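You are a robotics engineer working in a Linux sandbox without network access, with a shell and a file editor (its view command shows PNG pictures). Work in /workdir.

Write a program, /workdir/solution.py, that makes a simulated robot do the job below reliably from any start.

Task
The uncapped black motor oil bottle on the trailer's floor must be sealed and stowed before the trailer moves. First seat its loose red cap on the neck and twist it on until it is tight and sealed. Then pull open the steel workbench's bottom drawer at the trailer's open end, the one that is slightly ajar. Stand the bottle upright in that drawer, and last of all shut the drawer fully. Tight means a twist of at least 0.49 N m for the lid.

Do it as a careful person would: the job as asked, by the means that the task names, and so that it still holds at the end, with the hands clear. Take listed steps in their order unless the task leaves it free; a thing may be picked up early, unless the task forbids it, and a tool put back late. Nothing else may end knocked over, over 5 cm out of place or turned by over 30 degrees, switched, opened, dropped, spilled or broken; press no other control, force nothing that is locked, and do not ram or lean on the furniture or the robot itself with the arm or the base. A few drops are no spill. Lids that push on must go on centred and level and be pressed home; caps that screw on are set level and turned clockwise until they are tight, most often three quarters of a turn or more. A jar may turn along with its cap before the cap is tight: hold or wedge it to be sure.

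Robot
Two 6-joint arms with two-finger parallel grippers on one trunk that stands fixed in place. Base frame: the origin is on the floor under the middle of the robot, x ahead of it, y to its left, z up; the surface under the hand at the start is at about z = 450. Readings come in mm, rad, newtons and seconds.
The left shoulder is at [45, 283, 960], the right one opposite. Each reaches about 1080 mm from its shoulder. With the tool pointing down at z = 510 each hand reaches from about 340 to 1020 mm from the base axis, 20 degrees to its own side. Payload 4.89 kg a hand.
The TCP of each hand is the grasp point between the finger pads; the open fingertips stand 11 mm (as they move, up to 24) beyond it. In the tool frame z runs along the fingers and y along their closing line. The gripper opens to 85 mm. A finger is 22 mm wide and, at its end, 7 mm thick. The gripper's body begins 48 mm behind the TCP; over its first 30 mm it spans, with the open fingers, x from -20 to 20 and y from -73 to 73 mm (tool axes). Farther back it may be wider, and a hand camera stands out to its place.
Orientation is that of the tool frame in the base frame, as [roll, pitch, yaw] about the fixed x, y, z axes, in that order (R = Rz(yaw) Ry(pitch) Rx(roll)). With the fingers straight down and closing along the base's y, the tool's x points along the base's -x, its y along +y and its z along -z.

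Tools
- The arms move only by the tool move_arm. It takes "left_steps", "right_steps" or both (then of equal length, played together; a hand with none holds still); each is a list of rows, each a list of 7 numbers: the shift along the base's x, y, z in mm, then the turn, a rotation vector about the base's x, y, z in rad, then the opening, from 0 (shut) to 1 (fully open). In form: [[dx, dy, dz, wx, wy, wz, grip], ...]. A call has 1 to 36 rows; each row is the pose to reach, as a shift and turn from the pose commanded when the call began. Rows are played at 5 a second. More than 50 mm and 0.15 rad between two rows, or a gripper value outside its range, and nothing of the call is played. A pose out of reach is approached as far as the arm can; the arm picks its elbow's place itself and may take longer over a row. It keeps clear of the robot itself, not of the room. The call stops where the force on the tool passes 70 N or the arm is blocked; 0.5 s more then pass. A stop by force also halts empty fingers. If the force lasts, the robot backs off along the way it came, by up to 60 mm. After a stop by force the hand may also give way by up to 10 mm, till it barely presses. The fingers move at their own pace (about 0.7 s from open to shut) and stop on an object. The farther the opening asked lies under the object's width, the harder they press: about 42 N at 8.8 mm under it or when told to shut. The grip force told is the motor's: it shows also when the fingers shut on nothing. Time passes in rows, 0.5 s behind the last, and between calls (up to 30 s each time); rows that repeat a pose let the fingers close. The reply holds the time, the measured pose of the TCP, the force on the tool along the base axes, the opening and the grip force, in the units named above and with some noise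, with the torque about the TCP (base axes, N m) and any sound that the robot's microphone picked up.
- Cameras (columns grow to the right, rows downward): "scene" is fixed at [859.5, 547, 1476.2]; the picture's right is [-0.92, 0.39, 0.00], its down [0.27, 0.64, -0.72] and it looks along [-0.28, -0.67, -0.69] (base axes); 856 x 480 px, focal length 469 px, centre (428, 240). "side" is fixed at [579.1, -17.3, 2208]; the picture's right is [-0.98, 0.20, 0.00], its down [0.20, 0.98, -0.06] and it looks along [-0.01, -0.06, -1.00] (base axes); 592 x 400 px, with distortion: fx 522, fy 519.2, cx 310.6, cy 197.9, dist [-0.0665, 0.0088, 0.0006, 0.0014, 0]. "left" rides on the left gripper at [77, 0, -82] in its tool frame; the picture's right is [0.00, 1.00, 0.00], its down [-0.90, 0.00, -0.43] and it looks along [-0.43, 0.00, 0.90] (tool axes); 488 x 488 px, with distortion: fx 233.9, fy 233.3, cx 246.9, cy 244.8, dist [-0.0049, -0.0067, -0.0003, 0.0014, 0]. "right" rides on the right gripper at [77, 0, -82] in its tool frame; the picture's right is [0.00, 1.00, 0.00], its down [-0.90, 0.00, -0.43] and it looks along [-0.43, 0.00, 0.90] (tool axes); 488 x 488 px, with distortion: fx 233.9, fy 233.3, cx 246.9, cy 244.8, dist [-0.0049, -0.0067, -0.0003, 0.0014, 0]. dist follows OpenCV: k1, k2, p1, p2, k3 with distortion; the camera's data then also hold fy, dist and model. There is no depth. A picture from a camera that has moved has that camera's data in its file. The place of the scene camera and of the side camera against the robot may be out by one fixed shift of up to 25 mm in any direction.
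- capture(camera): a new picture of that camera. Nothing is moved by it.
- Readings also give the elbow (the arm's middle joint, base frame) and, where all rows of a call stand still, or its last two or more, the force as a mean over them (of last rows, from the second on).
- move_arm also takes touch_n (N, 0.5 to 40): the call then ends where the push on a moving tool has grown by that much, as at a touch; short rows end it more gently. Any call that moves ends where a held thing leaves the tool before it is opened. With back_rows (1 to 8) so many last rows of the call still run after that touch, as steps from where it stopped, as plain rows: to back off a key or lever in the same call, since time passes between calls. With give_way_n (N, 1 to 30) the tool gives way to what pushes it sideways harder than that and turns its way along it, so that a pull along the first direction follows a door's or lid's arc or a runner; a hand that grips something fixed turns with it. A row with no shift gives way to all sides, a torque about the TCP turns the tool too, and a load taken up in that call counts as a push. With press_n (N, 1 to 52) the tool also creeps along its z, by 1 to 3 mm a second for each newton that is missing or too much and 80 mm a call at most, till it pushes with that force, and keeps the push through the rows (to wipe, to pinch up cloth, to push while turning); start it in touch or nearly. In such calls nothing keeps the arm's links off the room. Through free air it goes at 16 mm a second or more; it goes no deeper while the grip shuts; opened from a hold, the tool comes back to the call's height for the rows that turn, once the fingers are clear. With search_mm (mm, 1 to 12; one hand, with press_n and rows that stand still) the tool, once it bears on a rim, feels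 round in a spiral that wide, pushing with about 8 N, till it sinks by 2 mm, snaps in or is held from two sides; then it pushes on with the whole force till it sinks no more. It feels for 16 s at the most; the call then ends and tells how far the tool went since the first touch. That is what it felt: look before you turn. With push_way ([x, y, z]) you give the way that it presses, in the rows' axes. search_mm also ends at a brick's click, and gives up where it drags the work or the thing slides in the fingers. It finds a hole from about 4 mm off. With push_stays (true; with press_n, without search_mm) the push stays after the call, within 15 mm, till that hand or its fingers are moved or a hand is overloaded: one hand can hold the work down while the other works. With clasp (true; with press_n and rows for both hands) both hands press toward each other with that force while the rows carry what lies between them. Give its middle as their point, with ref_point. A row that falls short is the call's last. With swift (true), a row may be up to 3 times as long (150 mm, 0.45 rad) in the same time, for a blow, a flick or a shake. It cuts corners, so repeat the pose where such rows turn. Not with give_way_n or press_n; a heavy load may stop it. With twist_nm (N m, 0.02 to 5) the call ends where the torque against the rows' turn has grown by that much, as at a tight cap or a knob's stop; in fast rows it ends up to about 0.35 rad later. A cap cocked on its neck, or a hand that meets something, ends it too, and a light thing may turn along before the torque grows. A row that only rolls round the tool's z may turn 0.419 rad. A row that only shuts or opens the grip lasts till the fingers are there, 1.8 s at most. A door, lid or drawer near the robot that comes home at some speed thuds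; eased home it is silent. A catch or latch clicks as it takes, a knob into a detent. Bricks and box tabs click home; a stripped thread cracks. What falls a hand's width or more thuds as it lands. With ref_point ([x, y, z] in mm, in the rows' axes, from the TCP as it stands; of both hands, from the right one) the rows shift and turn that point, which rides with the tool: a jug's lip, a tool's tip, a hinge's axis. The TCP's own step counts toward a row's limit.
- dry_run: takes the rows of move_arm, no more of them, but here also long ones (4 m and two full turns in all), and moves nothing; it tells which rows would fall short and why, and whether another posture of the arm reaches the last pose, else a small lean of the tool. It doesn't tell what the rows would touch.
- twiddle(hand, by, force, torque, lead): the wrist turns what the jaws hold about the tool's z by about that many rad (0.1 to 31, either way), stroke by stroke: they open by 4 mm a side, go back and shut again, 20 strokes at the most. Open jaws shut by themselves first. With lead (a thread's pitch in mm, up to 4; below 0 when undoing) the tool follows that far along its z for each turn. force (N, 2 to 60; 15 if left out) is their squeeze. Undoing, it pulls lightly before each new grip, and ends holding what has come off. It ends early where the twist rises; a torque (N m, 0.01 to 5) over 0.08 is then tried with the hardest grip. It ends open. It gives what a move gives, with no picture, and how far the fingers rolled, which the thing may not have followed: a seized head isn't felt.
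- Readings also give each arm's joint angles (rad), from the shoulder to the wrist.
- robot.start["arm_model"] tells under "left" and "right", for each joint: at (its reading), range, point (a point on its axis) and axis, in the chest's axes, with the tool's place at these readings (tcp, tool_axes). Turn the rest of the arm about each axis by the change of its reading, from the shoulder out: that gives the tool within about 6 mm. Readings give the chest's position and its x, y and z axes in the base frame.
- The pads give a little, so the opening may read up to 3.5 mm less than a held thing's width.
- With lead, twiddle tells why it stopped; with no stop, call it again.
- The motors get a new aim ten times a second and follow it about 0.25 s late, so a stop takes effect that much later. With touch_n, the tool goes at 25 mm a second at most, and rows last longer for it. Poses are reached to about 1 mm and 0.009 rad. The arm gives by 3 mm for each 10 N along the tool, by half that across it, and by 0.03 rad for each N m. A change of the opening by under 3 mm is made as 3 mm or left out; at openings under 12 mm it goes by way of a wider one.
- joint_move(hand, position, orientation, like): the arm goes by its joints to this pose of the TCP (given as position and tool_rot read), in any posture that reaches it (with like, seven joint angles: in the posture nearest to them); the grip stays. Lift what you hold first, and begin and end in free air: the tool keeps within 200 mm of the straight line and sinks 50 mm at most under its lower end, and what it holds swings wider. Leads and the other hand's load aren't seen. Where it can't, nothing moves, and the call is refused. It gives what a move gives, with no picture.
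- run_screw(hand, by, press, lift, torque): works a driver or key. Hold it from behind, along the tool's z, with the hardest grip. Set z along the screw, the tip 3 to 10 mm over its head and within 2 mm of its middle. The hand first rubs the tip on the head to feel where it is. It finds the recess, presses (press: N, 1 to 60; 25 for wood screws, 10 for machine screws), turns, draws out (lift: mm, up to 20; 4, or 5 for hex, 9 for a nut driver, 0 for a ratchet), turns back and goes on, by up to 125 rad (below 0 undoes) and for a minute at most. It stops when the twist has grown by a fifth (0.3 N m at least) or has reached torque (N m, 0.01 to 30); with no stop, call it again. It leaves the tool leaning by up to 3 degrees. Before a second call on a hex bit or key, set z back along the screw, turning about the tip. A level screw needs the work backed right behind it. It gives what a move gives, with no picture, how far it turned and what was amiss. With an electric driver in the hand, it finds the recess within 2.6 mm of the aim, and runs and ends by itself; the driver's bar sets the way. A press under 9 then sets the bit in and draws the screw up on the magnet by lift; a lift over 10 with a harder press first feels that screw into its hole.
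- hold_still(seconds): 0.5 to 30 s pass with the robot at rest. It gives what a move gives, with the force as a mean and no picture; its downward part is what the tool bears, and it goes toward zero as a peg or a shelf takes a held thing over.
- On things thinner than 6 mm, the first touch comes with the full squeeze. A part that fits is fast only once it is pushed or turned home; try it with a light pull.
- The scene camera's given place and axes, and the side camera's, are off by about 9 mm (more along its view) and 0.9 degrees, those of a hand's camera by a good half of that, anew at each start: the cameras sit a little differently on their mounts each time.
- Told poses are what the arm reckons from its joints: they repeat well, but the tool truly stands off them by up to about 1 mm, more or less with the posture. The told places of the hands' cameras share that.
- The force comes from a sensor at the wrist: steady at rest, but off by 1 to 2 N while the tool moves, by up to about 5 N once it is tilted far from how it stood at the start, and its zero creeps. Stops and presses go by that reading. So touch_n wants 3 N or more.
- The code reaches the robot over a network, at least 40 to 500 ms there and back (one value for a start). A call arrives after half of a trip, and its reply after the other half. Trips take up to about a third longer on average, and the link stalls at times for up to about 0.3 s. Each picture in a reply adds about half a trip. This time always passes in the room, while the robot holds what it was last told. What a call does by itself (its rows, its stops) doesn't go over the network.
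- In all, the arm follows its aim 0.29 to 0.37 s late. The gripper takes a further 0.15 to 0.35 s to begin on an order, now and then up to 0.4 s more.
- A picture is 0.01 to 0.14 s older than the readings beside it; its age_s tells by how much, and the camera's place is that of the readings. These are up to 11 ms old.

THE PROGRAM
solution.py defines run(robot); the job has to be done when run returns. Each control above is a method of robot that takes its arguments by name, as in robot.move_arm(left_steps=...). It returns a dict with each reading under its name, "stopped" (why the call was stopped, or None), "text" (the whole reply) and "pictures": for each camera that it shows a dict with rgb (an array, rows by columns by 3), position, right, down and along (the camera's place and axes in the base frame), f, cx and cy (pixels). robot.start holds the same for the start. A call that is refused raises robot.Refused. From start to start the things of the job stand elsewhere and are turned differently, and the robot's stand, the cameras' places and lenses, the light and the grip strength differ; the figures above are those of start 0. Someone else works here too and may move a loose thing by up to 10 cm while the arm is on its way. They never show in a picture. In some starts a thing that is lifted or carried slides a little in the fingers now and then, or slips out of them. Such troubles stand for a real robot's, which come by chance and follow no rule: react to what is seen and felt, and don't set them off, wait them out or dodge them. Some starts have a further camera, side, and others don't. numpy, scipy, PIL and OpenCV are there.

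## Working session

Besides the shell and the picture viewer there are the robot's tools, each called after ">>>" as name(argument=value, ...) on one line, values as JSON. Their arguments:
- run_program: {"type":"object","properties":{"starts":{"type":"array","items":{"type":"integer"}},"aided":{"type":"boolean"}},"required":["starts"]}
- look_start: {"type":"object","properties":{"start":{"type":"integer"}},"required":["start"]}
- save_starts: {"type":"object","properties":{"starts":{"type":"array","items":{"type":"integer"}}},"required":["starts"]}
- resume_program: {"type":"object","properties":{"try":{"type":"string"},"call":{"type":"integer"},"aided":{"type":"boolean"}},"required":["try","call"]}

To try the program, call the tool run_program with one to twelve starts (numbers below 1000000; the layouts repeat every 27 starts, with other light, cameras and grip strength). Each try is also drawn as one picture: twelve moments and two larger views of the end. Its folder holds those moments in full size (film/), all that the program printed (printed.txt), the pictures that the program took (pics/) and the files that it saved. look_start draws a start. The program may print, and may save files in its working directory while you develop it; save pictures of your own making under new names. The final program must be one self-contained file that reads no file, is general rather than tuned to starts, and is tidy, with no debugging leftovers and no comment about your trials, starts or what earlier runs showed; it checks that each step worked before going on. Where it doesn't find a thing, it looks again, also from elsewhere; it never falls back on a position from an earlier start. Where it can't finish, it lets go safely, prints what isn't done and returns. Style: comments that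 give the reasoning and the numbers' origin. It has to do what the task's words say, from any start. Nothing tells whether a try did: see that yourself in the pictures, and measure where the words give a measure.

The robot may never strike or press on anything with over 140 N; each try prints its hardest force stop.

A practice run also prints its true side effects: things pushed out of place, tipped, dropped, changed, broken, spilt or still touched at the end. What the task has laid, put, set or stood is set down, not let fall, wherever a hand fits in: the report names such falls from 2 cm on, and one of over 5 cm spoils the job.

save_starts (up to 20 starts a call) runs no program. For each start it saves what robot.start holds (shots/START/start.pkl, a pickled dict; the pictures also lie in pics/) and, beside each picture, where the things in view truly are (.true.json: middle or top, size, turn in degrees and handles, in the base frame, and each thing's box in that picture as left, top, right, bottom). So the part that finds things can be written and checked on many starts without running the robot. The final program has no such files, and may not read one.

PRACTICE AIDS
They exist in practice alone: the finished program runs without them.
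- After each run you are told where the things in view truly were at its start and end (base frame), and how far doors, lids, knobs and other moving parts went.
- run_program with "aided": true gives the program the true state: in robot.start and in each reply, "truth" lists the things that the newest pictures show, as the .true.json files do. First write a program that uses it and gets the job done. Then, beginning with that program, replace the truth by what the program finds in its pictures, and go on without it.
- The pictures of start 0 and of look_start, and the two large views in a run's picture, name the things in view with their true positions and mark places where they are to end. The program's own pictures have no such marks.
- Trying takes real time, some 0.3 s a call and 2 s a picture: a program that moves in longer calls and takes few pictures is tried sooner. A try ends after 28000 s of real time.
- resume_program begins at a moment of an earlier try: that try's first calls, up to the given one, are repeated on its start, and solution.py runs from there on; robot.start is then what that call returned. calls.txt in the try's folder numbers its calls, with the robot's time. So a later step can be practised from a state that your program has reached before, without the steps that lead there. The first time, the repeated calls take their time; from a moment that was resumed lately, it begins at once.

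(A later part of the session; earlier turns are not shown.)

```bash
cd /workdir/dev; ls; wc -l p*.py; cat final.sh mk.sh; ls /workdir/runs | tail -20
```

```text
base.py
cal.py
cal007.pkl
dry.py
e1.py
e2.py
e3.py
e4.py
e5.py
final.sh
fit0.py
inj_bottle.py
inj_cap.py
inj_capdrop.py
kin.py
mk.sh
mont.py
p1_base.py
p2_vision.py
p3_drawer.py
p4_job.py
p4_old.txt
resume124.py
shim.py
solution_v1.py
st.py
st2.py
t1.py
t10.py
t11.py
t12.py
t13.py
t14.py
t15.py
t16.py
t17.py
t2.py
t3.py
t4.py
t5.py
t6.py
t7.py
t8.py
t9.py
v1
vis0.py
  162 p1_base.py
  337 p2_vision.py
   54 p3_drawer.py
  695 p4_job.py
 1248 total
#!/bin/bash
cd /workdir/dev; cat p1_base.py p2_vision.py p3_drawer.py p4_job.py | grep -v "if DEBUG" > ../solution.py; python3 -m py_compile ../solution.py && echo built final; grep -c DEBUG ../solution.py; wc -l ../solution.py
#!/bin/bash
cd /workdir/dev; cat p1_base.py p2_vision.py p3_drawer.py p4_job.py shim.py "$@" > ../solution.py; python3 -m py_compile ../solution.py && echo built
021_start124
022_start124
023_start124
024_start0
024_start1
024_start2
024_start3
024_start4
024_start5
024_start6
024_start7
025_start1
025_start10
025_start8
026_start10
026_start11
026_start12
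026_start13
026_start8
026_start9
```

```bash
cd /workdir/dev; cat p1_base.py
```

```text
"""Cap the motor oil bottle, stand it in the workbench's ajar drawer and shut the drawer.

The left hand does the work, and its camera does all the looking: it comes close, and its
mounting error can be worked out from the floor. The right hand holds the bottle against
the twist. Lengths are in mm, places in the base frame. The sizes of the bottle, the cap
and the drawer were measured on the things themselves; where they stand is always looked up.
"""
import itertools

import cv2
import numpy as np
from scipy.ndimage import gaussian_filter1d, map_coordinates, maximum_filter
from scipy.optimize import least_squares
from scipy.spatial.transform import Rotation

FLOOR = 450.0                                     # the trailer's floor, as the task gives it
FLOOR_X, FLOOR_Y = (290, 950), (-330, 480)        # its open part within the hands' reach

BOTTLE_HEIGHT, BOTTLE_RADIUS = 223.0, 60.0        # the radius is that of its footprint
BOTTLE_THICKNESS, NECK_WIDTH = 56.0, 33.5         # as the gripper reads them
BOTTLE_WEIGHT = 8.7                               # N
CAP_HEIGHT, CAP_RADIUS, CAP_WIDTH = 22.0, 19.2, 39.0
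CAP_OVERLAP = 15.0                                # a seated cap covers this much of the neck
CAPPED_RIM = BOTTLE_HEIGHT - CAP_OVERLAP - 3      # foot to the cap's rim, once it is screwed down
HALF_LENGTH = (CAPPED_RIM + CAP_HEIGHT / 2) / 2   # halfway from the foot to that cap's middle

BAR_LENGTH, BAR_DEPTH, BAR_HEIGHT = 475.0, 18.0, 10.0    # the drawer's handle
DRAWER_RIM, DRAWER_FLOOR = 20.0, -225.0           # above the handle's middle
DRAWER_SIDE, DRAWER_FRONT = -12.0, -38.0          # inner walls, from the handle's near end
DRAWER_TRAVEL = 320.0

TIGHT = 0.49                                      # N m, from the task
FULL_OPENING = 85.0
TIP = 24.0                                        # half-shut fingertips, beyond the TCP


class Trouble(Exception):
    """A step did not turn out as it should."""


def heading(degrees):
    """The level unit vector that points this far counter-clockwise of the base's x."""
    return np.array([np.cos(np.radians(degrees)), np.sin(np.radians(degrees)), 0.0])


def at_height(place, z):
    return np.array([place[0], place[1], z], float)


def apart(a, b):
    """The distance between two places, seen from above."""
    return float(np.hypot(a[0] - b[0], a[1] - b[1]))


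def apart_from_line(place, start, end):
    """The distance of a place from the stretch between start and end, seen from above."""
    way = end[:2] - start[:2]
    share = np.clip((place[:2] - start[:2]) @ way / max(way @ way, 1e-6), 0, 1)
    return apart(place, start[:2] + share * way)


# ------------------------------------------------------------------------------- the hands

FINGERS_DOWN = Rotation.from_matrix(np.diag([-1.0, 1.0, -1.0]))


def attitude(yaw, lean=0.0, toward=0.0):
    """Fingers down, turned by yaw, then tipped by lean to point toward a heading (degrees).

    Kept as (tip about x, tip about y, yaw) in rad. The yaw does not wrap, so blending two
    attitudes never sends the wrist the wrong way round into its stop. At yaw 0 the fingers
    close along y and the camera is on the robot's side of the hand.
    """
    return np.radians([*(lean * heading(toward - 90)[:2]), yaw])


def rotation(att):
    return Rotation.from_rotvec([att[0], att[1], 0]) * Rotation.from_rotvec([0, 0, att[2]]) * FINGERS_DOWN


def pointing(att):
    """The way that the fingers point."""
    return rotation(att).as_matrix()[:, 2]


class Hand:
    """One arm, moved to absolute poses, with its newest readings."""

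    def __init__(self, robot, side):
        self.robot, self.side = robot, side
        self.att, self.grip = np.zeros(3), 1.0
        self._read(robot.start)

    def _read(self, reply):
        self.place, self.force, self.torque, self.joints = (
            np.array(reply[f"{self.side}_{name}"], float)
            for name in ("position", "ft_force", "ft_torque", "joint angles"))
        self.opening, self.stopped = reply[f"{self.side}_opening"], reply["stopped"]
        self.clicked = "click" in reply["text"]
        turned = Rotation.from_euler("xyz", reply[f"{self.side}_tool_rot"])
        self.axes = turned.as_matrix()
        fingers = self.axes[:, 2]
        tip = np.cross([0, 0, -1], fingers)
        tip *= np.arccos(np.clip(-fingers[2], -1, 1)) / max(np.linalg.norm(tip), 1e-9)
        yaw = (Rotation.from_rotvec(-tip) * turned * FINGERS_DOWN.inv()).as_rotvec()[2]
        self.att = np.array([tip[0], tip[1], self.att[2] + (yaw - self.att[2] + np.pi) % (2 * np.pi) - np.pi])

    def play(self, rows, **options):
        """Play rows of shift and turn; True if they ran to their end."""
        steps = [[*map(float, row), self.grip] for row in rows]
        self._read(self.robot.move_arm(**{f"{self.side}_steps": steps}, **options))
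        return not self.stopped

    def _go(self, place, att, step, turn, **options):
        # Rows start from the measured pose, which makes up for the sag under a load. A call
        # has 36 rows at most, and is kept under a half turn so that the yaw can be followed.
        while True:
            shift = np.zeros(3) if place is None else place - self.place
            swing = np.zeros(3) if att is None else att - self.att
            angle = np.linalg.norm(swing[:2]) + abs(swing[2])
            count = int(np.ceil(max(np.linalg.norm(shift) / step, angle / turn, 1)))
            shares = np.arange(1, min(count, 36 if angle < 3 else int(2.4 / turn), 36) + 1) / count
            aim, back = self.place + shift * shares[-1], rotation(self.att).inv()
            goal = rotation(self.att + swing * shares[-1])
            rows = [[*(shift * s), *(rotation(self.att + swing * s) * back).as_rotvec()] for s in shares]
            if not self.play(rows, **options):
                return False
            if np.linalg.norm(self.place - aim) > 15 or (goal * rotation(self.att).inv()).magnitude() > 0.1:
                raise Trouble(f"the {self.side} hand can't reach {aim.round()}")
            if shares[-1] == 1:
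                return True

    def move(self, place=None, att=None, step=40.0, turn=0.14):
        """Go straight to a pose, by step mm and turn rad a row at most."""
        if not self._go(place, att, step, turn):
            raise Trouble(f"the {self.side} hand was {self.stopped}")

    def settle(self, place, att=None):
        """Go to a pose exactly: one move ends up to 1 mm off, but the readings are good to 0.1."""
        for _ in range(4):
            self.move(place, att)
            if apart(self.place, place) < 0.35:
                break

    def feel(self, place, force, step=5.0):
        """Go toward a place; True if a touch of that many N ended the move."""
        return not self._go(place, None, step, 0.14, touch_n=force)

    def set_opening(self, width):
        """Open or shut the fingers where the hand stands; 0 squeezes as hard as they can."""
        self.grip = min(width / FULL_OPENING, 1.0)
        self.play([np.zeros(6)] * 3)

    def rest(self, seconds=0.5):
        """Stand still, for a steady reading of the force."""
        self._read(self.robot.hold_still(seconds=seconds))

    def holds(self, width):
        """Whether the fingers stand on something that wide (the pads give up to 3.5 mm)."""
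        return abs(self.opening - width) < 4
```

```bash
cd /workdir/dev; cat p2_vision.py
```

```text
# ---------------------------------------------------------------------------------- seeing

class Shot:
    """One picture of the left hand's camera, with the means to measure in it."""

    def __init__(self, picture, hand, error):
        u, _, v = np.linalg.svd(np.c_[picture["right"], picture["down"], picture["along"]])
        self.told_place, self.told_axes = np.array(picture["position"], float), u @ v
        self.focal = np.array([picture["f"], picture.get("fy", picture["f"])])
        self.centre = np.array([picture["cx"], picture["cy"]])
        self.dist = picture.get("dist", np.zeros(5))
        self.tcp, self.tool, self.opening = hand.place, hand.axes, hand.opening
        self.correct(error)

        self.rgb = cv2.GaussianBlur(picture["rgb"].astype(np.float32), (0, 0), 0.8)
        r, g, b = self.rgb.transpose(2, 0, 1)
        self.size = np.array(r.shape[::-1])
        self.bright = np.log(r + g + b + 10)
        # Wood has its green midway between its red and blue, however orange it is; the cap hasn't.
        self.red = (r + b - 2 * g) / (r + g + b + 20)
        # Wood stays warm even in shadow, the black bottle doesn't. The scale runs from 0 on
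        # the floor to 1 on the black gripper body at the picture's foot, so that exposure
        # and colour cast drop out.
        warmth, seen = self.sample(r - b, grid(FLOOR_X, FLOOR_Y, FLOOR, 20))
        wood, black = np.median(warmth[seen]) if seen.any() else 0, np.median((r - b)[-12:])
        self.black = (wood - (r - b)) / max(wood - black, 5)

    def correct(self, error):
        """Apply the mounting error: a shift and a turn in the camera's own axes."""
        self.place = self.told_place + self.told_axes @ error[:3]
        self.axes = self.told_axes @ Rotation.from_rotvec(error[3:]).as_matrix()

    def project(self, points):
        local = (points - self.place) @ self.axes
        x, y = (local[..., k] / np.maximum(local[..., 2], 1) for k in (0, 1))
        k1, k2, p1, p2, k3 = self.dist
        rr = np.minimum(x * x + y * y, 3)          # 3 lies beyond the picture's corners
        gain = 1 + rr * (k1 + rr * (k2 + rr * k3))
        bent = np.stack([x * gain + 2 * p1 * x * y + p2 * (rr + 2 * x * x),
                         y * gain + 2 * p2 * x * y + p1 * (rr + 2 * y * y)], -1)
        return bent * self.focal + self.centre

    def sees(self, points, pixels):
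        """Which points lie in the picture and not behind the hand's own fingers or body."""
        seen = ((points - self.place) @ self.axes[:, 2] > 1) & ((pixels > 4) & (pixels < self.size - 5)).all(-1)
        eye, rays = (self.place - self.tcp) @ self.tool, (points - self.place) @ self.tool
        tips = np.interp(self.opening, [40, FULL_OPENING], [TIP, 11]) + 5
        for x in (-14, 0, 14):                     # the fingers' two flanks and their middle
            length = (x - eye[0]) / np.minimum(rays[..., 0], -1e-6)
            y, z = eye[1] + length * rays[..., 1], eye[2] + length * rays[..., 2]
            seen &= (z > tips) | ((abs(y) < self.opening / 2 - 4) & (z > -25))
        return seen

    def sample(self, image, points):
        """An image's values at points in space, and which of them are seen."""
        pixels = self.project(points)
        values = map_coordinates(image, [pixels[..., 1], pixels[..., 0]], order=1, mode="nearest")
        return values, self.sees(points, pixels)


def grid(xs, ys, z, cell):
    """Points on a level plane, in rows of equal y."""
    x, y = np.meshgrid(np.arange(*xs, cell, dtype=float), np.arange(*ys, cell, dtype=float))
    return np.stack([x, y, np.full_like(x, z)], -1)


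def floor_matches(first, second, points, reach):
    """Where patches of one floor map lie in another: (place, other place, weighting) each."""
    (a, a_seen), (b, b_seen) = first, second
    half, cell = 20, points[0, 1, 0] - points[0, 0, 0]
    wide = half + reach
    for row, col in itertools.product(range(wide, a.shape[0] - wide, half), range(wide, a.shape[1] - wide, half)):
        patch = np.s_[row - half:row + half + 1, col - half:col + half + 1]
        window = np.s_[row - wide:row + wide + 1, col - wide:col + wide + 1]
        if not (a_seen[patch].all() and b_seen[window].all()):
            continue
        likeness = cv2.matchTemplate(b[window], a[patch], cv2.TM_CCOEFF_NORMED)
        _, top, _, (u, v) = cv2.minMaxLoc(likeness)
        if top < 0.6 or not (0 < u < 2 * reach and 0 < v < 2 * reach):
            continue
        n = likeness[v - 1:v + 2, u - 1:u + 2].astype(float)
        slope = np.array([n[1, 2] - n[1, 0], n[2, 1] - n[0, 1]]) / 2
        skew = (n[2, 2] + n[0, 0] - n[0, 2] - n[2, 0]) / 4
        bend = -np.array([[n[1, 2] + n[1, 0] - 2 * top, skew], [skew, n[2, 1] + n[0, 1] - 2 * top]])
        if np.linalg.eigvalsh(bend)[0] > 0.002:
            # The peak's shape tells in which direction the match is sure: across a seam, not along it.
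            shift = (np.array([u, v]) - reach + np.linalg.solve(bend, slope)) * cell
            yield points[row, col], points[row, col] + [*shift, 0], np.linalg.cholesky(bend / np.trace(bend))


def mounting_error(shots):
    """The camera's mounting error that makes the floor's grain agree between the shots."""
    points = grid(FLOOR_X, FLOOR_Y, FLOOR, 2)
    spread = np.array([10, 10, 10, 0.02, 0.02, 0.02])     # about twice what the task states

    def grain(shot):
        values, seen = shot.sample(shot.bright, points)
        weight = seen.astype(np.float32)
        fine, broad = (cv2.GaussianBlur(values * weight, (0, 0), s) / (cv2.GaussianBlur(weight, (0, 0), s) + 1e-6)
                       for s in (1.2, 6))
        return (fine - broad) * weight, seen

    def on_floor(shot, rays):
        rays = rays @ shot.axes.T
        return (shot.place + rays * (FLOOR - shot.place[2]) / rays[:, 2:])[:, :2]

    def misfit(error, pairs):
        for shot in shots:
            shot.correct(error)
        gaps = [np.einsum("nk,nkl->nl", on_floor(a, a_rays) - on_floor(b, b_rays), weights).ravel()
                for a, a_rays, b, b_rays, weights in pairs]
        return np.concatenate(gaps + [error / spread])

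    error = np.zeros(6)
    for reach, loss in ((14, "soft_l1"), (4, "cauchy")):   # cells of 2 mm: a wide search, then a fine one
        pairs = []
        for (a, a_map), (b, b_map) in itertools.combinations([(shot, grain(shot)) for shot in shots], 2):
            matches = list(floor_matches(a_map, b_map, points, reach))
            if matches:
                here, there, weights = map(np.array, zip(*matches))
                pairs.append((a, (here - a.place) @ a.axes, b, (there - b.place) @ b.axes, weights))
        if sum(len(pair[-1]) for pair in pairs) < 60:      # ten matches for each unknown
            raise Trouble("the floor shows too little grain to set the camera right")
        error = least_squares(misfit, error, args=(pairs,), loss=loss, f_scale=0.6, x_scale=spread).x
        misfit(error, [])
    return error


def ring(a, b, z, squareness=2.0):
    """A level superellipse with the half axes a and b."""
    angle = np.linspace(0, 2 * np.pi, 48, endpoint=False)
    c, s = np.cos(angle), np.sin(angle)
    radius = (abs(c) ** squareness + abs(s) ** squareness) ** (-1 / squareness)
    return np.c_[a * radius * c, b * radius * s, np.full(48, z)]


# Each shape is a list of convex parts, given by points on them.
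BODY = np.vstack([ring(55, 25.5, 0, 4), ring(58, 28.5, 5, 4), ring(58, 28.5, 146, 4),
                  ring(55.9, 26.8, 155, 4), ring(26, 21.3, 189, 2.3)])
CAP = np.vstack([ring(CAP_RADIUS, CAP_RADIUS, 0), ring(CAP_RADIUS, CAP_RADIUS, CAP_HEIGHT - 1.5),
                 ring(CAP_RADIUS - 1.5, CAP_RADIUS - 1.5, CAP_HEIGHT)])
BOTTLE = [BODY, np.vstack([ring(16.5, 16.5, 185), ring(16.5, 16.5, 212)])]
LYING_BODY = (BODY - [0, 0, HALF_LENGTH])[:, [2, 0, 1]]     # on its side, about its middle, along x
LYING_CAP = (CAP - [0, 0, CAP_HEIGHT / 2])[:, [2, 0, 1]]
BAR = np.array([[x, y * BAR_DEPTH / 2, z * BAR_HEIGHT / 2]
                for x in np.linspace(0, BAR_LENGTH, 20) for y in (-1, 1) for z in (-1, 1)])


def posed(points, pose):
    """Points of a shape that stands at pose: x, y, z and its turn about the vertical in rad."""
    return Rotation.from_rotvec([0, 0, pose[3]]).apply(points) + pose[:3]


def outline(shot, parts, pose):
    """A shape's outline, every 2.5 px: its points on the shape and the outward normals."""
    pixels = [shot.project(posed(part, pose)).astype(np.float32) for part in parts]
    hulls = [cv2.convexHull(p, returnPoints=False).ravel() for p in pixels]
    points, normals = [], []
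    for k, (part, hull) in enumerate(zip(parts, hulls)):
        ends = np.roll(hull, -1)
        sides = pixels[k][ends] - pixels[k][hull]
        lengths = np.hypot(*sides.T)
        starts = np.cumsum(lengths) - lengths
        along = np.linspace(0, lengths.sum(), int(min(lengths.sum() / 2.5, 1000)), endpoint=False)
        side = np.searchsorted(starts, along, "right") - 1
        share = ((along - starts[side]) / lengths[side])[:, None]
        rim = part[hull[side]] * (1 - share) + part[ends[side]] * share
        rim_pixels = shot.project(posed(rim, pose))
        keep = np.ones(len(rim), bool)
        for other in set(range(len(parts))) - {k}:
            keep &= [cv2.pointPolygonTest(pixels[other][hulls[other]], tuple(p), True) < -1 for p in rim_pixels]
        points.append(rim[keep])
        normals.append((sides[side][:, ::-1] * [1, -1] / lengths[side, None])[keep])
    return np.concatenate(points), np.concatenate(normals)


def falling_edges(image, pixels, normals, reach):
    """Where an image falls most steeply along each normal, within reach px, and by how much a px."""
    steps = np.arange(-reach - 3, reach + 3.01, 0.5)
    line = pixels[:, None] + steps[:, None] * normals[:, None]
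    profile = map_coordinates(image, [line[..., 1], line[..., 0]], order=1, mode="nearest")
    fall = -2 * gaussian_filter1d(profile, 1.5, axis=1, order=1)
    best, row = fall[:, 6:-6].argmax(1) + 6, np.arange(len(pixels))
    a, b, c = (fall[row, best + k] for k in (-1, 0, 1))
    offset = steps[best] + 0.25 * np.clip((a - c) / np.minimum(a - 2 * b + c, -1e-9), -2, 2)
    return pixels + offset[:, None] * normals, b


def fit(shots, parts, pose, feature, free, reaches=(6, 3, 2), least=0.6, hidden=None):
    """Move a shape till its outline lies on the edges of a feature that is high on it.

    free lists the entries of the pose that may change. A shot counts if it shows the share
    least of the outline; hidden(shot, points) tells what something else covers. Returns the
    pose and the support: the share of the seen outline that has an edge under it.
    """
    pose, free = np.array(pose, float), list(free)
    firm = {"black": 0.1, "red": 0.03, "bright": 0.08}[feature]     # a clear edge's fall a px

    def misfit(values, edges):
        pose[free] = values
        return np.concatenate([((shot.project(posed(points, pose)) - found) * normals).sum(1) * weight
                               for shot, points, normals, found, weight in edges])

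    for reach in reaches:
        edges = []
        for shot in shots:
            points, normals = outline(shot, parts, pose)
            places = posed(points, pose)
            pixels = shot.project(places)
            seen = shot.sees(places, pixels)
            if hidden:
                seen &= ~hidden(shot, places)
            if seen.sum() >= max(10, least * len(seen)):
                found, fall = falling_edges(getattr(shot, feature), pixels[seen], normals[seen], reach)
                edges.append((shot, points[seen], normals[seen], found, np.clip(fall / firm, 0, 1)))
        if not edges:
            return pose, 0.0
        best = least_squares(misfit, pose[free], args=(edges,), loss="cauchy", f_scale=reach / 4,
                             x_scale=np.array([1, 1, 1, 0.02])[free], max_nfev=12)
        pose[free] = best.x
    weights = np.concatenate([edge[-1] for edge in edges])
    return pose, float(np.mean((weights > 0.4) & (abs(best.fun) < weights)))


class Plan:
    """A feature of some shots, laid on level planes over the floor and seen from above."""

    def __init__(self, shots, feature, heights, cell):
        self.cell, self.layers = cell, len(heights)
        self.total = self.weight = 0
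        for shot, z in itertools.product(shots, heights):
            values, seen = shot.sample(getattr(shot, feature), grid(FLOOR_X, FLOOR_Y, FLOOR + z, cell))
            self.total, self.weight = self.total + np.clip(values, 0, 1) * seen, self.weight + seen.astype(np.float32)

    def mean(self, inside):
        """The mean over a figure, given as inside(x, y), laid on each place; NaN where unseen."""
        steps = np.arange(-(130 // self.cell), 130 // self.cell + 1) * self.cell
        kernel = inside(*np.meshgrid(steps, steps)).astype(np.float32)
        total, weight = (cv2.filter2D(m, -1, kernel, borderType=cv2.BORDER_CONSTANT) for m in (self.total, self.weight))
        return np.where(weight > 0.4 * kernel.sum() * self.layers, total / np.maximum(weight, 1), np.nan)

    def peaks(self, score, count):
        """The highest peaks of a map, best first: their place on the floor and their cell."""
        score = np.nan_to_num(score, nan=-1)
        cells = np.argwhere(score == maximum_filter(score, 60 // self.cell))
        cells = cells[np.argsort(-score[tuple(cells.T)])[:count]]
        return [([FLOOR_X[0] + col * self.cell, FLOOR_Y[0] + row * self.cell, FLOOR], (row, col)) for row, col in cells]


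def on_open_floor(place):
    return FLOOR_X[0] < place[0] < FLOOR_X[1] and FLOOR_Y[0] < place[1] < FLOOR_Y[1]


def between(inner, outer):
    return lambda x, y: (np.hypot(x, y) >= inner) & (np.hypot(x, y) < outer)


def red_patch(shots, z):
    """Where a lone red patch of the cap's size shows at that height, or None."""
    plan = Plan(shots, "red", [z - FLOOR], 3)
    contrast = plan.mean(between(0, 14)) - plan.mean(between(33, 45))
    (place, cell), = plan.peaks(contrast, 1)
    return at_height(place, z) if contrast[cell] > 0.08 else None


def spot_cap(shots, rim=FLOOR):
    """The pose of the cap with its lower rim at that height, or None.

    On the floor it may also lie on its side; the pose is then that of its middle.
    """
    place, reaches = red_patch(shots, rim + CAP_HEIGHT - 4), (14, 8, 4, 2)
    if place is None:
        return None
    pose, support = fit(shots, [CAP], [*place[:2], rim, 0], "red", (0, 1), reaches)
    if rim == FLOOR:
        lying = max((fit(shots, [LYING_CAP], [*place[:2], FLOOR + CAP_RADIUS, turn], "red", (0, 1, 3), reaches)
                     for turn in np.radians(np.arange(0, 180, 30))), key=lambda trial: trial[1])
        if DEBUG: dbg('   cap', len(shots), pose, round(support, 2), lying)
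        if lying[1] > support + 0.15:     # it has one more freedom, so it has to fit clearly better
            pose, support = lying
    return pose if support > 0.3 else None


def right_side_up(shots, cap):
    """Whether the cap on the floor shows its closed top in these close shots."""
    rings = np.array([posed(ring(radius, radius, CAP_HEIGHT), cap) for radius in range(20)])
    bright = np.hstack([shot.sample(shot.bright, rings)[0] for shot in shots])
    # On this log scale the top is within 0.2 of its rim; the hollow inside is 0.7 darker.
    if DEBUG: dbg('   depth', np.median(bright[4:13]) - np.median(bright[15:].max(0)))
    return cap[2] == FLOOR and np.median(bright[4:13]) > np.median(bright[15:].max(0)) - 0.4


def spot_lying(shots):
    """The pose of the sealed bottle that lies on its side, or None: its outline is tried all round the cap."""
    cap, best = red_patch(shots, FLOOR + BOTTLE_THICKNESS / 2), (None, 0.4)
    for way in range(0, 360, 10) if cap is not None else ():
        rough = [*(cap - HALF_LENGTH * heading(way)), np.radians(way)]
        pose, support = fit(shots, [LYING_BODY], rough, "black", (0, 1, 3), (12, 6, 3, 2), least=0.4)
        if support > best[1] and apart(posed(np.array([HALF_LENGTH, 0, 0]), pose), cap) < 20:
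            best = pose, support
    if DEBUG: dbg('lying', len(shots), cap, best)
    return best[0]


def spot_bottle(shots):
    """The pose of the bottle that stands on the floor, or None.

    A black column on the wood gives its place roughly; shadows and the oil in its neck throw
    that off by up to 5 cm, so its outline is then tried all around there, at every turn.
    """
    plan = Plan(shots, "black", (5, 50, 100, 146), 5)
    column = plan.mean(between(0, 35))
    contrast = column - 0.5 * Plan(shots, "black", [0], 5).mean(between(80, 130))
    shifts = grid((-80, 81), (-80, 81), 0, 5).reshape(-1, 1, 3)
    slopes = [np.gradient(cv2.GaussianBlur(np.clip(shot.black, -0.5, 1), (0, 0), 2)) for shot in shots]

    def best_shift(pose):
        votes = [np.zeros((len(shifts), 1))]
        for shot, (down, right) in zip(shots, slopes):
            points, normals = (a[::4] for a in outline(shot, BOTTLE, pose))
            u, v = np.clip(shot.project(posed(points, pose) + shifts), 0, shot.size - 1).round().astype(int).T
            votes.append(np.clip(-(right[v, u].T * normals[:, 0] + down[v, u].T * normals[:, 1]), -0.04, 0.04))
        score = np.hstack(votes).mean(1)
        return score.max(), pose + [*shifts[score.argmax(), 0], 0]

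    best = None, 0.4
    for place, cell in plan.peaks(contrast, 3):
        if column[cell] > 0.65:
            # Twice, because the outline changes with the place.
            tried = [best_shift(best_shift(np.array([*place, turn]))[1]) for turn in np.radians(np.arange(0, 180, 15))]
            for _, rough in sorted(tried, key=lambda trial: -trial[0])[:3]:
                found = fit(shots, BOTTLE, rough, "black", (0, 1, 3))
                if found[1] > best[1] and on_open_floor(found[0]):
                    best = found
    return best[0]
```

```bash
cd /workdir/dev; cat p3_drawer.py; sed -n 1,360p p4_job.py
```

```text
def band_contrast(shot, points):
    """How sharply a handle through each of these points would stand out, at its weaker edge."""
    rays = (points - shot.place) * [0, 1, 1]
    across = np.cross(rays / np.linalg.norm(rays, axis=-1, keepdims=True), [1, 0, 0])
    half = (abs(across[..., 1:2]) * BAR_DEPTH + abs(across[..., 2:]) * BAR_HEIGHT) / 2
    (a, b, c, d), seen = zip(*(shot.sample(shot.bright, points + side * (half + more) * across)
                               for side in (1, -1) for more in (-3, 3)))
    return np.minimum(a - b, c - d), np.all(seen, 0)


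def spot_handles(shots, depth):
    """The poses of the near ends of the handles up to depth ahead of the hand, the lowest first.

    They run along the trailer, so each is one point in a cross-section: one where all the
    shots, taken from different heights, show a bright band of the right thickness.
    """
    x, y, z = max((shot.tcp for shot in shots), key=lambda tcp: tcp[2])
    section = np.stack(np.meshgrid(np.linspace(x - 40, x + 60, 5), np.arange(y - depth, y - 30, 2.0),
                                   np.arange(FLOOR + 100, z + 100, 1.0), indexing="ij"), -1)
    bands, seen = zip(*(band_contrast(shot, section) for shot in shots))
    counts = np.sum(seen, 1)
    means = np.where(counts > 0, (np.array(bands) * seen).sum(1) / np.maximum(counts, 1), np.inf)
    score = np.where((counts > 0).sum(0) >= 3, means.min(0), 0)     # any two bands cross somewhere
    handles = []
    for cell in np.argwhere((score == maximum_filter(score, (20, 40))) & (score > 0.2)):
        line = section[0, cell[0], cell[1]] - np.arange(0, 400, 2.0)[:, None] * [1, 0, 0]
        bands, seen = zip(*(band_contrast(shot, line) for shot in shots))
        band = gaussian_filter1d((np.array(bands) * seen).sum(0) / np.maximum(np.sum(seen, 0), 1), 2)
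        end = line[np.argmin(band > 0.4 * band[0])]
        pose, support = fit(shots, [BAR], [*end, 0], "bright", (0, 1, 2, 3), (3, 2, 2), least=0.2)
        if support > 0.65:
            handles.append(pose)
    return sorted(handles, key=lambda pose: pose[2])


def clutter(shots, xs, ys, floor):
    """The places in an open drawer over which something stands.

    The drawer's liner is plain, so a point in space belongs to a thing if every shot shows
    an edge near it. The planes lie 20 mm apart, up to the drawer's rim.
    """
    edges = []
    for shot in shots:
        tones = cv2.GaussianBlur(np.sqrt(shot.rgb), (0, 0), 1.5)
        slope = np.hypot(*np.gradient(tones, axis=(0, 1))).max(-1)
        edges.append(maximum_filter(slope, 11))
    taken = 0
    for z in np.arange(floor + 10, floor - DRAWER_FLOOR, 20):
        points = grid(xs, ys, z, 5)
        values, seen = zip(*(shot.sample(edge, points) for shot, edge in zip(shots, edges)))
        taken = np.maximum(taken, np.where(seen, values, np.inf).min(0) * (np.sum(seen, 0) >= 2).clip(1e-9))
    return points[taken > 0.22]




# --------------------------------------------------------------------------------- the job

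HOVER = FLOOR + BOTTLE_HEIGHT + 55     # the fingertips, or a cap in them, clear the bottle by 25 mm
CAP_GRIP = 29.0                        # TCP over the cap's lower rim: fingertips 5 mm off the floor

# Outside the trailer: clear of the workbench, its strap, the drawer's path and the left arm.
RIGHT_PARK = np.array([290.0, -215.0, 1100.0])
RIGHT_ENTRY = np.array([400.0, -150.0, 900.0])

# Where both hands reach the bottle, the right one from its own side along HOLD_HEADING without
# its wrist meeting the workbench, and where the open drawer doesn't.
WORK_SPOTS = [np.array([x, y, FLOOR]) for x, y in ((590, 75), (740, 110), (560, 200), (700, 230))]
HOLD_HEADING = 45.0
CAP_ROOM = 170.0      # the camera swings 105 mm round the cap; the bottle takes 60 more

# Where a fallen bottle is stood up: the wrist then swings from 30 mm within its reach to 30 mm
# short of the robot's chest.
RAISING_SPOT = np.array([650.0, 120.0, FLOOR + BOTTLE_THICKNESS / 2])

# Where a tumbled cap is turned: within the leaning hand's reach, on either side of the work spots.
TURNING_SPOTS = [np.array([540.0, y, FLOOR + CAP_RADIUS]) for y in (260, 10)]

# Views of the floor from all sides, which the mounting error needs; and a second round.
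LOOKOUTS = [[((620, 100, 950), attitude(0)), ((560, 130, 850), attitude(100, 10, 280)),
             ((480, 120, 830), attitude(0, 30, 180)), ((600, 80, 850), attitude(-100, 10, 80)),
             ((620, 60, 860), attitude(-150, 15, 30))],
            [((750, 200, 950), attitude(0)), ((700, -50, 930), attitude(90)),
             ((480, 0, 930), attitude(0, 15, 180)), ((560, 220, 900), attitude(-90))]]

HANDLE_GRIP = attitude(0, 75, -90)     # fingers over and under the bar, the wrist a little high
CARRY = attitude(110, 25, -70)         # upright, the hand would not reach over the drawer's rim


def wrapped(degrees):
    """The same direction of a line, between -90 and 90 degrees."""
    return (degrees + 90) % 180 - 90


def wall_lean(place):
    """Degrees by which the left hand points toward the plywood there, to keep its wrist off it.

    The wrist, 240 mm over the TCP, sticks out 190 mm to the left; the line keeps it 30 mm clear.
    """
    return float(np.degrees(np.arcsin(np.clip((place[1] - 285 - 0.15 * (place[0] - 500)) / 240, 0, 0.6))))


def across(bottle):
    """The left hand's attitude over the bottle: turned with it, or leaning clear of the plywood."""
    lean = wall_lean(bottle)
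    return attitude(-90, lean, 90) if lean else attitude(wrapped(np.degrees(bottle[3])))


def pads_on(point, att):
    """The TCP's place that puts a point 10 mm from the fingertips; higher if their corners dip."""
    fingers = pointing(att)
    return point - (TIP - 10) * fingers + [0, 0, 11 * np.hypot(*fingers[:2])]


def cap_is_clear(cap, bottle, margin=0.0):
    """Whether the upright left hand can turn over the cap while the right one holds the bottle."""
    right_arm = bottle[:3] - 450 * heading(HOLD_HEADING)
    return apart_from_line(cap, bottle, right_arm) > CAP_ROOM + margin and not wall_lean(cap[:2] + [0, margin])


class Job:
    def __init__(self, robot):
        self.robot = robot
        self.left, self.right = Hand(robot, "left"), Hand(robot, "right")
        self.error = None             # the left camera's mounting error
        self.bottle = None            # poses, as last seen or left
        self.cap = None
        self.handle = None            # that of the handle's near end
        self.shut_y = None            # where a shut drawer has its handle
        self.berth = None             # where in the drawer the bottle is to stand
        self.tumbled = False          # whether the cap was seen to lie on its side or its top
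        self.astray = False           # whether the sealed bottle has fallen or been moved
        self.held = None              # the width of the loose thing in the left hand
        self.trail = []               # the poses through which it was carried
        self.turned = None            # rad that the cap has turned on the neck; None while it is off

    # ---- looking and getting about

    def shot(self):
        picture = self.robot.capture(camera="left")["pictures"]["left"]
        return Shot(picture, self.left, np.zeros(6) if self.error is None else self.error)

    def shot_from(self, place, att):
        """Take the left hand to a pose, passing over the bottle's height, and look."""
        left = self.left
        if left.place[2] < HOVER - 3:
            left.move(at_height(left.place, HOVER))
        left.move(at_height(place, max(place[2], HOVER)), att)
        if place[2] < HOVER:
            left.move(np.array(place, float))
        return self.shot()

    def survey(self, **spotters):
        """The poses of the things named, each found on the floor by its spotter."""
        self.left.set_opening(FULL_OPENING)
        poses = {}
        for lookouts in LOOKOUTS:
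            shots = [self.shot_from(*lookout) for lookout in lookouts]
            if self.error is None:
                self.error = mounting_error(shots)
            for name, spot in spotters.items():
                # All shots together; or singly, the newest first, if the thing was moved meanwhile.
                for some in [shots] + [[shot] for shot in shots[::-1]]:
                    if poses.get(name) is None:
                        poses[name] = spot(some)
            missing = [name for name, pose in poses.items() if pose is None]
            if not missing:
                return list(poses.values())
        raise Trouble(f"the {missing[0]} is nowhere to be seen")

    def hover(self, pose, spot, height, att):
        """Go over a thing and look, until it is where the hand is: it may be moved meanwhile."""
        for _ in range(4):
            shot = self.shot_from(at_height(pose, height), att(pose))
            seen = spot([shot])
            if seen is None:
                break
            if apart(seen, pose) < 5:
                return seen, shot
            pose = seen
        raise Trouble("a thing is no longer where it was seen")

    def grasp(self, place, width):
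        """Lower the open left hand round a thing and take it."""
        left = self.left
        if left.feel(place, 5):
            raise Trouble("the fingers met something on their way down")
        left.set_opening(0)
        if not left.holds(width):
            raise Trouble(f"the fingers shut to {left.opening} mm, not on {width}")
        self.held, self.trail = width, []

    def carry(self, place, att=None, **pace):
        """Move the held thing, and note the way back."""
        self.trail.append((self.left.place, self.left.att))
        self.left.move(place, att, **pace)
        if not self.left.holds(self.held):
            raise Trouble("a thing slipped out of the fingers")

    def swing(self, pivot, turn):
        """Turn the held bottle about a point, by a rotation vector, while the floor bears it."""
        left, self.trail = self.left, []
        aim = pivot + Rotation.from_rotvec(turn).apply(left.place - pivot)
        left.play([[0, 0, 0, *(share * turn)] for share in np.linspace(0, 1, 37)[1:]],
                  ref_point=(pivot - left.place).tolist())
        if np.linalg.norm(left.place - aim) > 15 or not left.holds(self.held):
            raise Trouble("the bottle did not swing round")

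    def set_down(self):
        """Lower the held thing, from a little over its place, till it bears there, and let go."""
        if not self.left.feel(self.left.place - [0, 0, 45], 5, step=1.5):
            raise Trouble("the held thing met nothing to stand on")
        self.release()

    def release(self):
        """Open the left hand just clear of a thing, so that nothing next to it is touched, and rise."""
        left = self.left
        left.set_opening(self.held + 22)
        self.held, self.trail = None, []
        left.move(left.place + [0, 0, 60], step=15)
        left.set_opening(FULL_OPENING)

    # ---- capping

    def work_spot(self):
        """The first work spot that leaves room round the cap, and a free way there for the bottle."""
        def slack(spot):
            passing = min(BOTTLE_RADIUS + CAP_RADIUS + 15, apart(self.cap, self.bottle))
            return min(apart(self.cap, spot) - CAP_ROOM - 10, apart_from_line(self.cap, self.bottle, spot) - passing, 0)
        return max(WORK_SPOTS, key=slack)

    def place_bottle(self):
        """Bring the bottle to a work spot, turned for the right hand; it is full, so low and slow."""
        left, spot = self.left, None
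        for _ in range(5):
            self.bottle, shot = self.hover(self.bottle, spot_bottle, HOVER, across)
            cap = spot_cap([shot])
            if cap is not None and apart(cap, self.cap) > 15:
                self.cap, spot = cap, None
            spot = self.work_spot() if spot is None else spot
            if apart(self.bottle, spot) < 15 and abs(wrapped(np.degrees(self.bottle[3]) - HOLD_HEADING)) < 5:
                return
            att = across(self.bottle)
            grip = pads_on(self.bottle[:3] + [0, 0, BOTTLE_HEIGHT - 15], att)     # 9 mm over the shoulder
            left.move(at_height(grip, HOVER), att)
            self.grasp(grip, NECK_WIDTH)
            self.carry(grip + [0, 0, 9], step=2)             # 3 mm of that are the arm's sag
            # A leaning hand only draws the bottle in; the next round turns it.
            self.carry(grip + [0, 0, 9] + spot - self.bottle[:3],
                       att if wall_lean(self.bottle) else attitude(HOLD_HEADING), step=8, turn=0.06)
            self.set_down()
            self.bottle = np.array([*spot, np.radians(HOLD_HEADING)])
        raise Trouble("the bottle does not come to stand at the work spot")

    def place_cap(self):
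        """Lay the cap at the nearest clear place, if it lies by the plywood or in the right arm's way."""
        if cap_is_clear(self.cap, self.bottle, 3):
            return
        places = [p for p in grid((430, 800), (100, 320), FLOOR, 10).reshape(-1, 3) if cap_is_clear(p, self.bottle, 15)]
        place = min(places, key=lambda p: apart(p, self.cap))
        self.take_cap(lambda cap: apart(cap, self.bottle) > CAP_ROOM - 5)
        grip = self.left.place + place - self.cap[:3]
        self.carry(at_height(self.left.place, HOVER))
        self.carry(at_height(grip, HOVER))
        self.carry(grip + [0, 0, 20])
        self.set_down()
        self.cap = np.array([*place, 0])

    def behind_right_hand(self, shot, points):
        """Which points have the right gripper, as black as the bottle, before or behind them."""
        rays = shot.place + np.linspace(0.1, 2.5, 120)[:, None, None] * (points - shot.place)
        x, y, z = np.moveaxis((rays - self.right.place) @ self.right.axes, -1, 0)
        fingers = (abs(x) < 14) & (abs(y) < self.right.opening / 2 + 18) & (z > -50) & (z < TIP + 4)
        return (fingers | (abs(x) < 40) & (abs(y) < 78) & (z > -200) & (z < -30)).any(0)

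    def sight_bottle(self, *yaws):
        """Make sure, from above and at these turns of the hand, that the bottle still stands there."""
        shots = [self.shot_from(at_height(self.bottle, HOVER), attitude(yaw)) for yaw in yaws]
        pose, support = fit(shots, BOTTLE, self.bottle, "black", (0, 1, 3), least=0.3, hidden=self.behind_right_hand)
        if DEBUG: dbg('sight',yaws,pose,round(support,2),'before',self.bottle)
        if support < 0.35 or apart(pose, self.bottle) > 6:
            raise Trouble("the bottle is no longer where it was seen")
        self.bottle = pose

    def hold_bottle(self):
        """Clamp the bottle's flat sides with the right hand, low down and from its narrow end."""
        right = self.right
        self.sight_bottle(HOLD_HEADING)
        way = HOLD_HEADING + wrapped(np.degrees(self.bottle[3]) - HOLD_HEADING)
        grip = at_height(self.bottle, FLOOR + 95) - 30 * heading(way)     # the palm stays 15 mm off
        right.move(RIGHT_ENTRY, attitude(0))
        right.move(grip - 100 * heading(way) + [0, 0, 200], attitude(way, 30, way))
        self.sight_bottle(HOLD_HEADING)
        right.move(grip - 80 * heading(way), attitude(way, 62, way))
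        self.sight_bottle(HOLD_HEADING)
        if right.feel(grip, 5):
            raise Trouble("the right hand met something beside the bottle")
        right.set_opening(0)
        if not right.holds(BOTTLE_THICKNESS):
            raise Trouble("the right hand did not get hold of the bottle")
        self.sight_bottle(120, -60)     # from opposite sides, what is left of the camera's error cancels

    def park_right(self):
        right = self.right
        if right.place[2] < HOVER:
            right.set_opening(FULL_OPENING)
            way = np.degrees(np.arctan2(right.axes[1, 2], right.axes[0, 2]))
            back = np.clip(110 - apart(right.place, self.bottle), 1, 80)     # the fingertips leave the bottle
            right.move(right.place - back * heading(way), step=15)
            right.move(right.place - 20 * heading(way) + [0, 0, 200], attitude(way, 30, way))
            right.move(RIGHT_ENTRY, attitude(0))
        if np.linalg.norm(right.place - RIGHT_PARK) > 10:
            right.move(RIGHT_PARK, attitude(0))

    def sight_cap(self, roomy):
        """Look at the cap closely, from two opposite sides: where it lies, and which way up."""
        def over(cap, yaw=-90):
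            if not roomy(cap):
                raise Trouble("the hand has no room round the cap")
            return attitude(yaw, wall_lean(cap), 90)

        self.cap, _ = self.hover(self.cap, spot_cap, HOVER, over)
        self.cap, first = self.hover(self.cap, spot_cap, FLOOR + 70, over)
        self.left.move(att=over(self.cap, 90))
        second = self.shot()
        other, both = spot_cap([second]), spot_cap([first, second])
        if other is None or both is None or apart(other, self.cap) > 5:
            raise Trouble("the cap is no longer where it was seen")
        self.cap, self.tumbled = both, not right_side_up([first, second], both)

    def take_cap(self, roomy):
        """Pick the cap up, dead centre."""
        left = self.left
        self.sight_cap(roomy)
        if self.tumbled:
            raise Trouble("the cap does not lie right side up")
        att = attitude(90, wall_lean(self.cap), 90)
        grip = pads_on(self.cap[:3] + [0, 0, CAP_GRIP - TIP + 10], att)
        left.set_opening(CAP_WIDTH + 22)
        left.settle(at_height(grip, FLOOR + 60), att)
        self.grasp(grip, CAP_WIDTH)

    def turn_cap(self):
        """Bring a tumbled cap right side up, by quarter turns that all go the same way round."""
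        left = self.left
        spot = max(TURNING_SPOTS, key=lambda spot: abs(spot[1] - self.bottle[1]))
        for _ in range(7):     # three turns at most, and the moves that bring it into line for them
            self.sight_cap(lambda cap: apart(cap, self.bottle) > CAP_ROOM - 5 and wall_lean(cap) < 5)
            if not self.tumbled:
                return
            way = wrapped(np.degrees(self.cap[3]))
            ready = apart(self.cap, spot) < 25 and abs(way) < 15
            # Leaning outward, the camera hangs under the hand: 30 degrees keep it off the floor.
            before, after = attitude(way, -60 if ready else 0, way), attitude(0, 30 if ready else 0, 0)
            grip = at_height(self.cap, spot[2]) - (TIP - 10) * pointing(before)
            place, height = spot - (TIP - 10) * pointing(after), FLOOR + 90 if ready else HOVER
            left.move(at_height(grip, FLOOR + 90), before)
            left.set_opening(CAP_WIDTH + 22)
            self.grasp(grip, CAP_WIDTH)
            self.carry(at_height(grip, height))
            self.carry(at_height(place, height), after)
            self.carry(place + [0, 0, 15])
            self.set_down()
            self.cap = np.array([*spot, 0])
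        raise Trouble("the cap does not come to lie right side up")

    def cap_in_hand(self):
        """Where the middle of the held cap's lower rim lies, in the tool's axes."""
        left = self.left
        pose, support = fit([self.shot()], [CAP], [*(left.place - [0, 0, CAP_GRIP]), 0], "red", (0, 1, 2),
                            (14, 10, 5, 3, 2), least=0.3)
        if DEBUG: dbg('in hand',(pose[:3] - left.place) @ left.axes,support)
        if support < 0.3:
            raise Trouble("the cap does not lie properly in the fingers")
        return (pose[:3] - left.place) @ left.axes

    def seat_cap(self):
        """Carry the cap over the neck and lower it on, level and centred."""
        left = self.left
        taken, top = self.cap_in_hand(), FLOOR + BOTTLE_HEIGHT

        def rim():
            """From the TCP to the middle of the cap's rim: it may have slid along the pads."""
            x, _, z = self.cap_in_hand() - taken
            if DEBUG: dbg('slid',round(x,1),round(z,1))
            # Sideways, one view is good to about 2 mm; the search below makes up for 4.
            return left.axes @ [x if abs(x) > 3.5 else 0, 0, CAP_GRIP + z]

        self.carry(at_height(left.place, HOVER))
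        self.carry(at_height(self.bottle, HOVER), attitude(120))
        over = at_height(self.bottle, top + 8) - rim()
        self.carry(over)
        left.settle(over, attitude(120))
        self.trail.append((over, left.att))
        touched = left.feel(over - [0, 0, CAP_OVERLAP + 20], 5, step=1.5)
        overlap = top - (left.place + rim())[2]
        if DEBUG: dbg('seat',touched,overlap,left.place,left.force)
        if touched and overlap < CAP_OVERLAP - 5:
            left.play([np.zeros(6)] * 4, press_n=10, search_mm=5)
            overlap = top - (left.place + rim())[2]
            if DEBUG: dbg('search',overlap,left.place,left.force,left.stopped)
        if not (touched and left.holds(CAP_WIDTH)) or abs(overlap - CAP_OVERLAP) > 5:
            raise Trouble("the cap did not go over the neck")
        self.trail, self.turned = [], 0.0

    def regrip_cap(self):
        """Grip the seated cap anew, on the neck's axis and with the wrist wound back."""
        left = self.left
        left.set_opening(CAP_WIDTH + 14)
        self.held = None
        left.settle(at_height(self.bottle, left.place[2]), attitude(120))
        try:
            self.grasp(at_height(self.bottle, FLOOR + CAPPED_RIM + CAP_GRIP), CAP_WIDTH)
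        finally:
```

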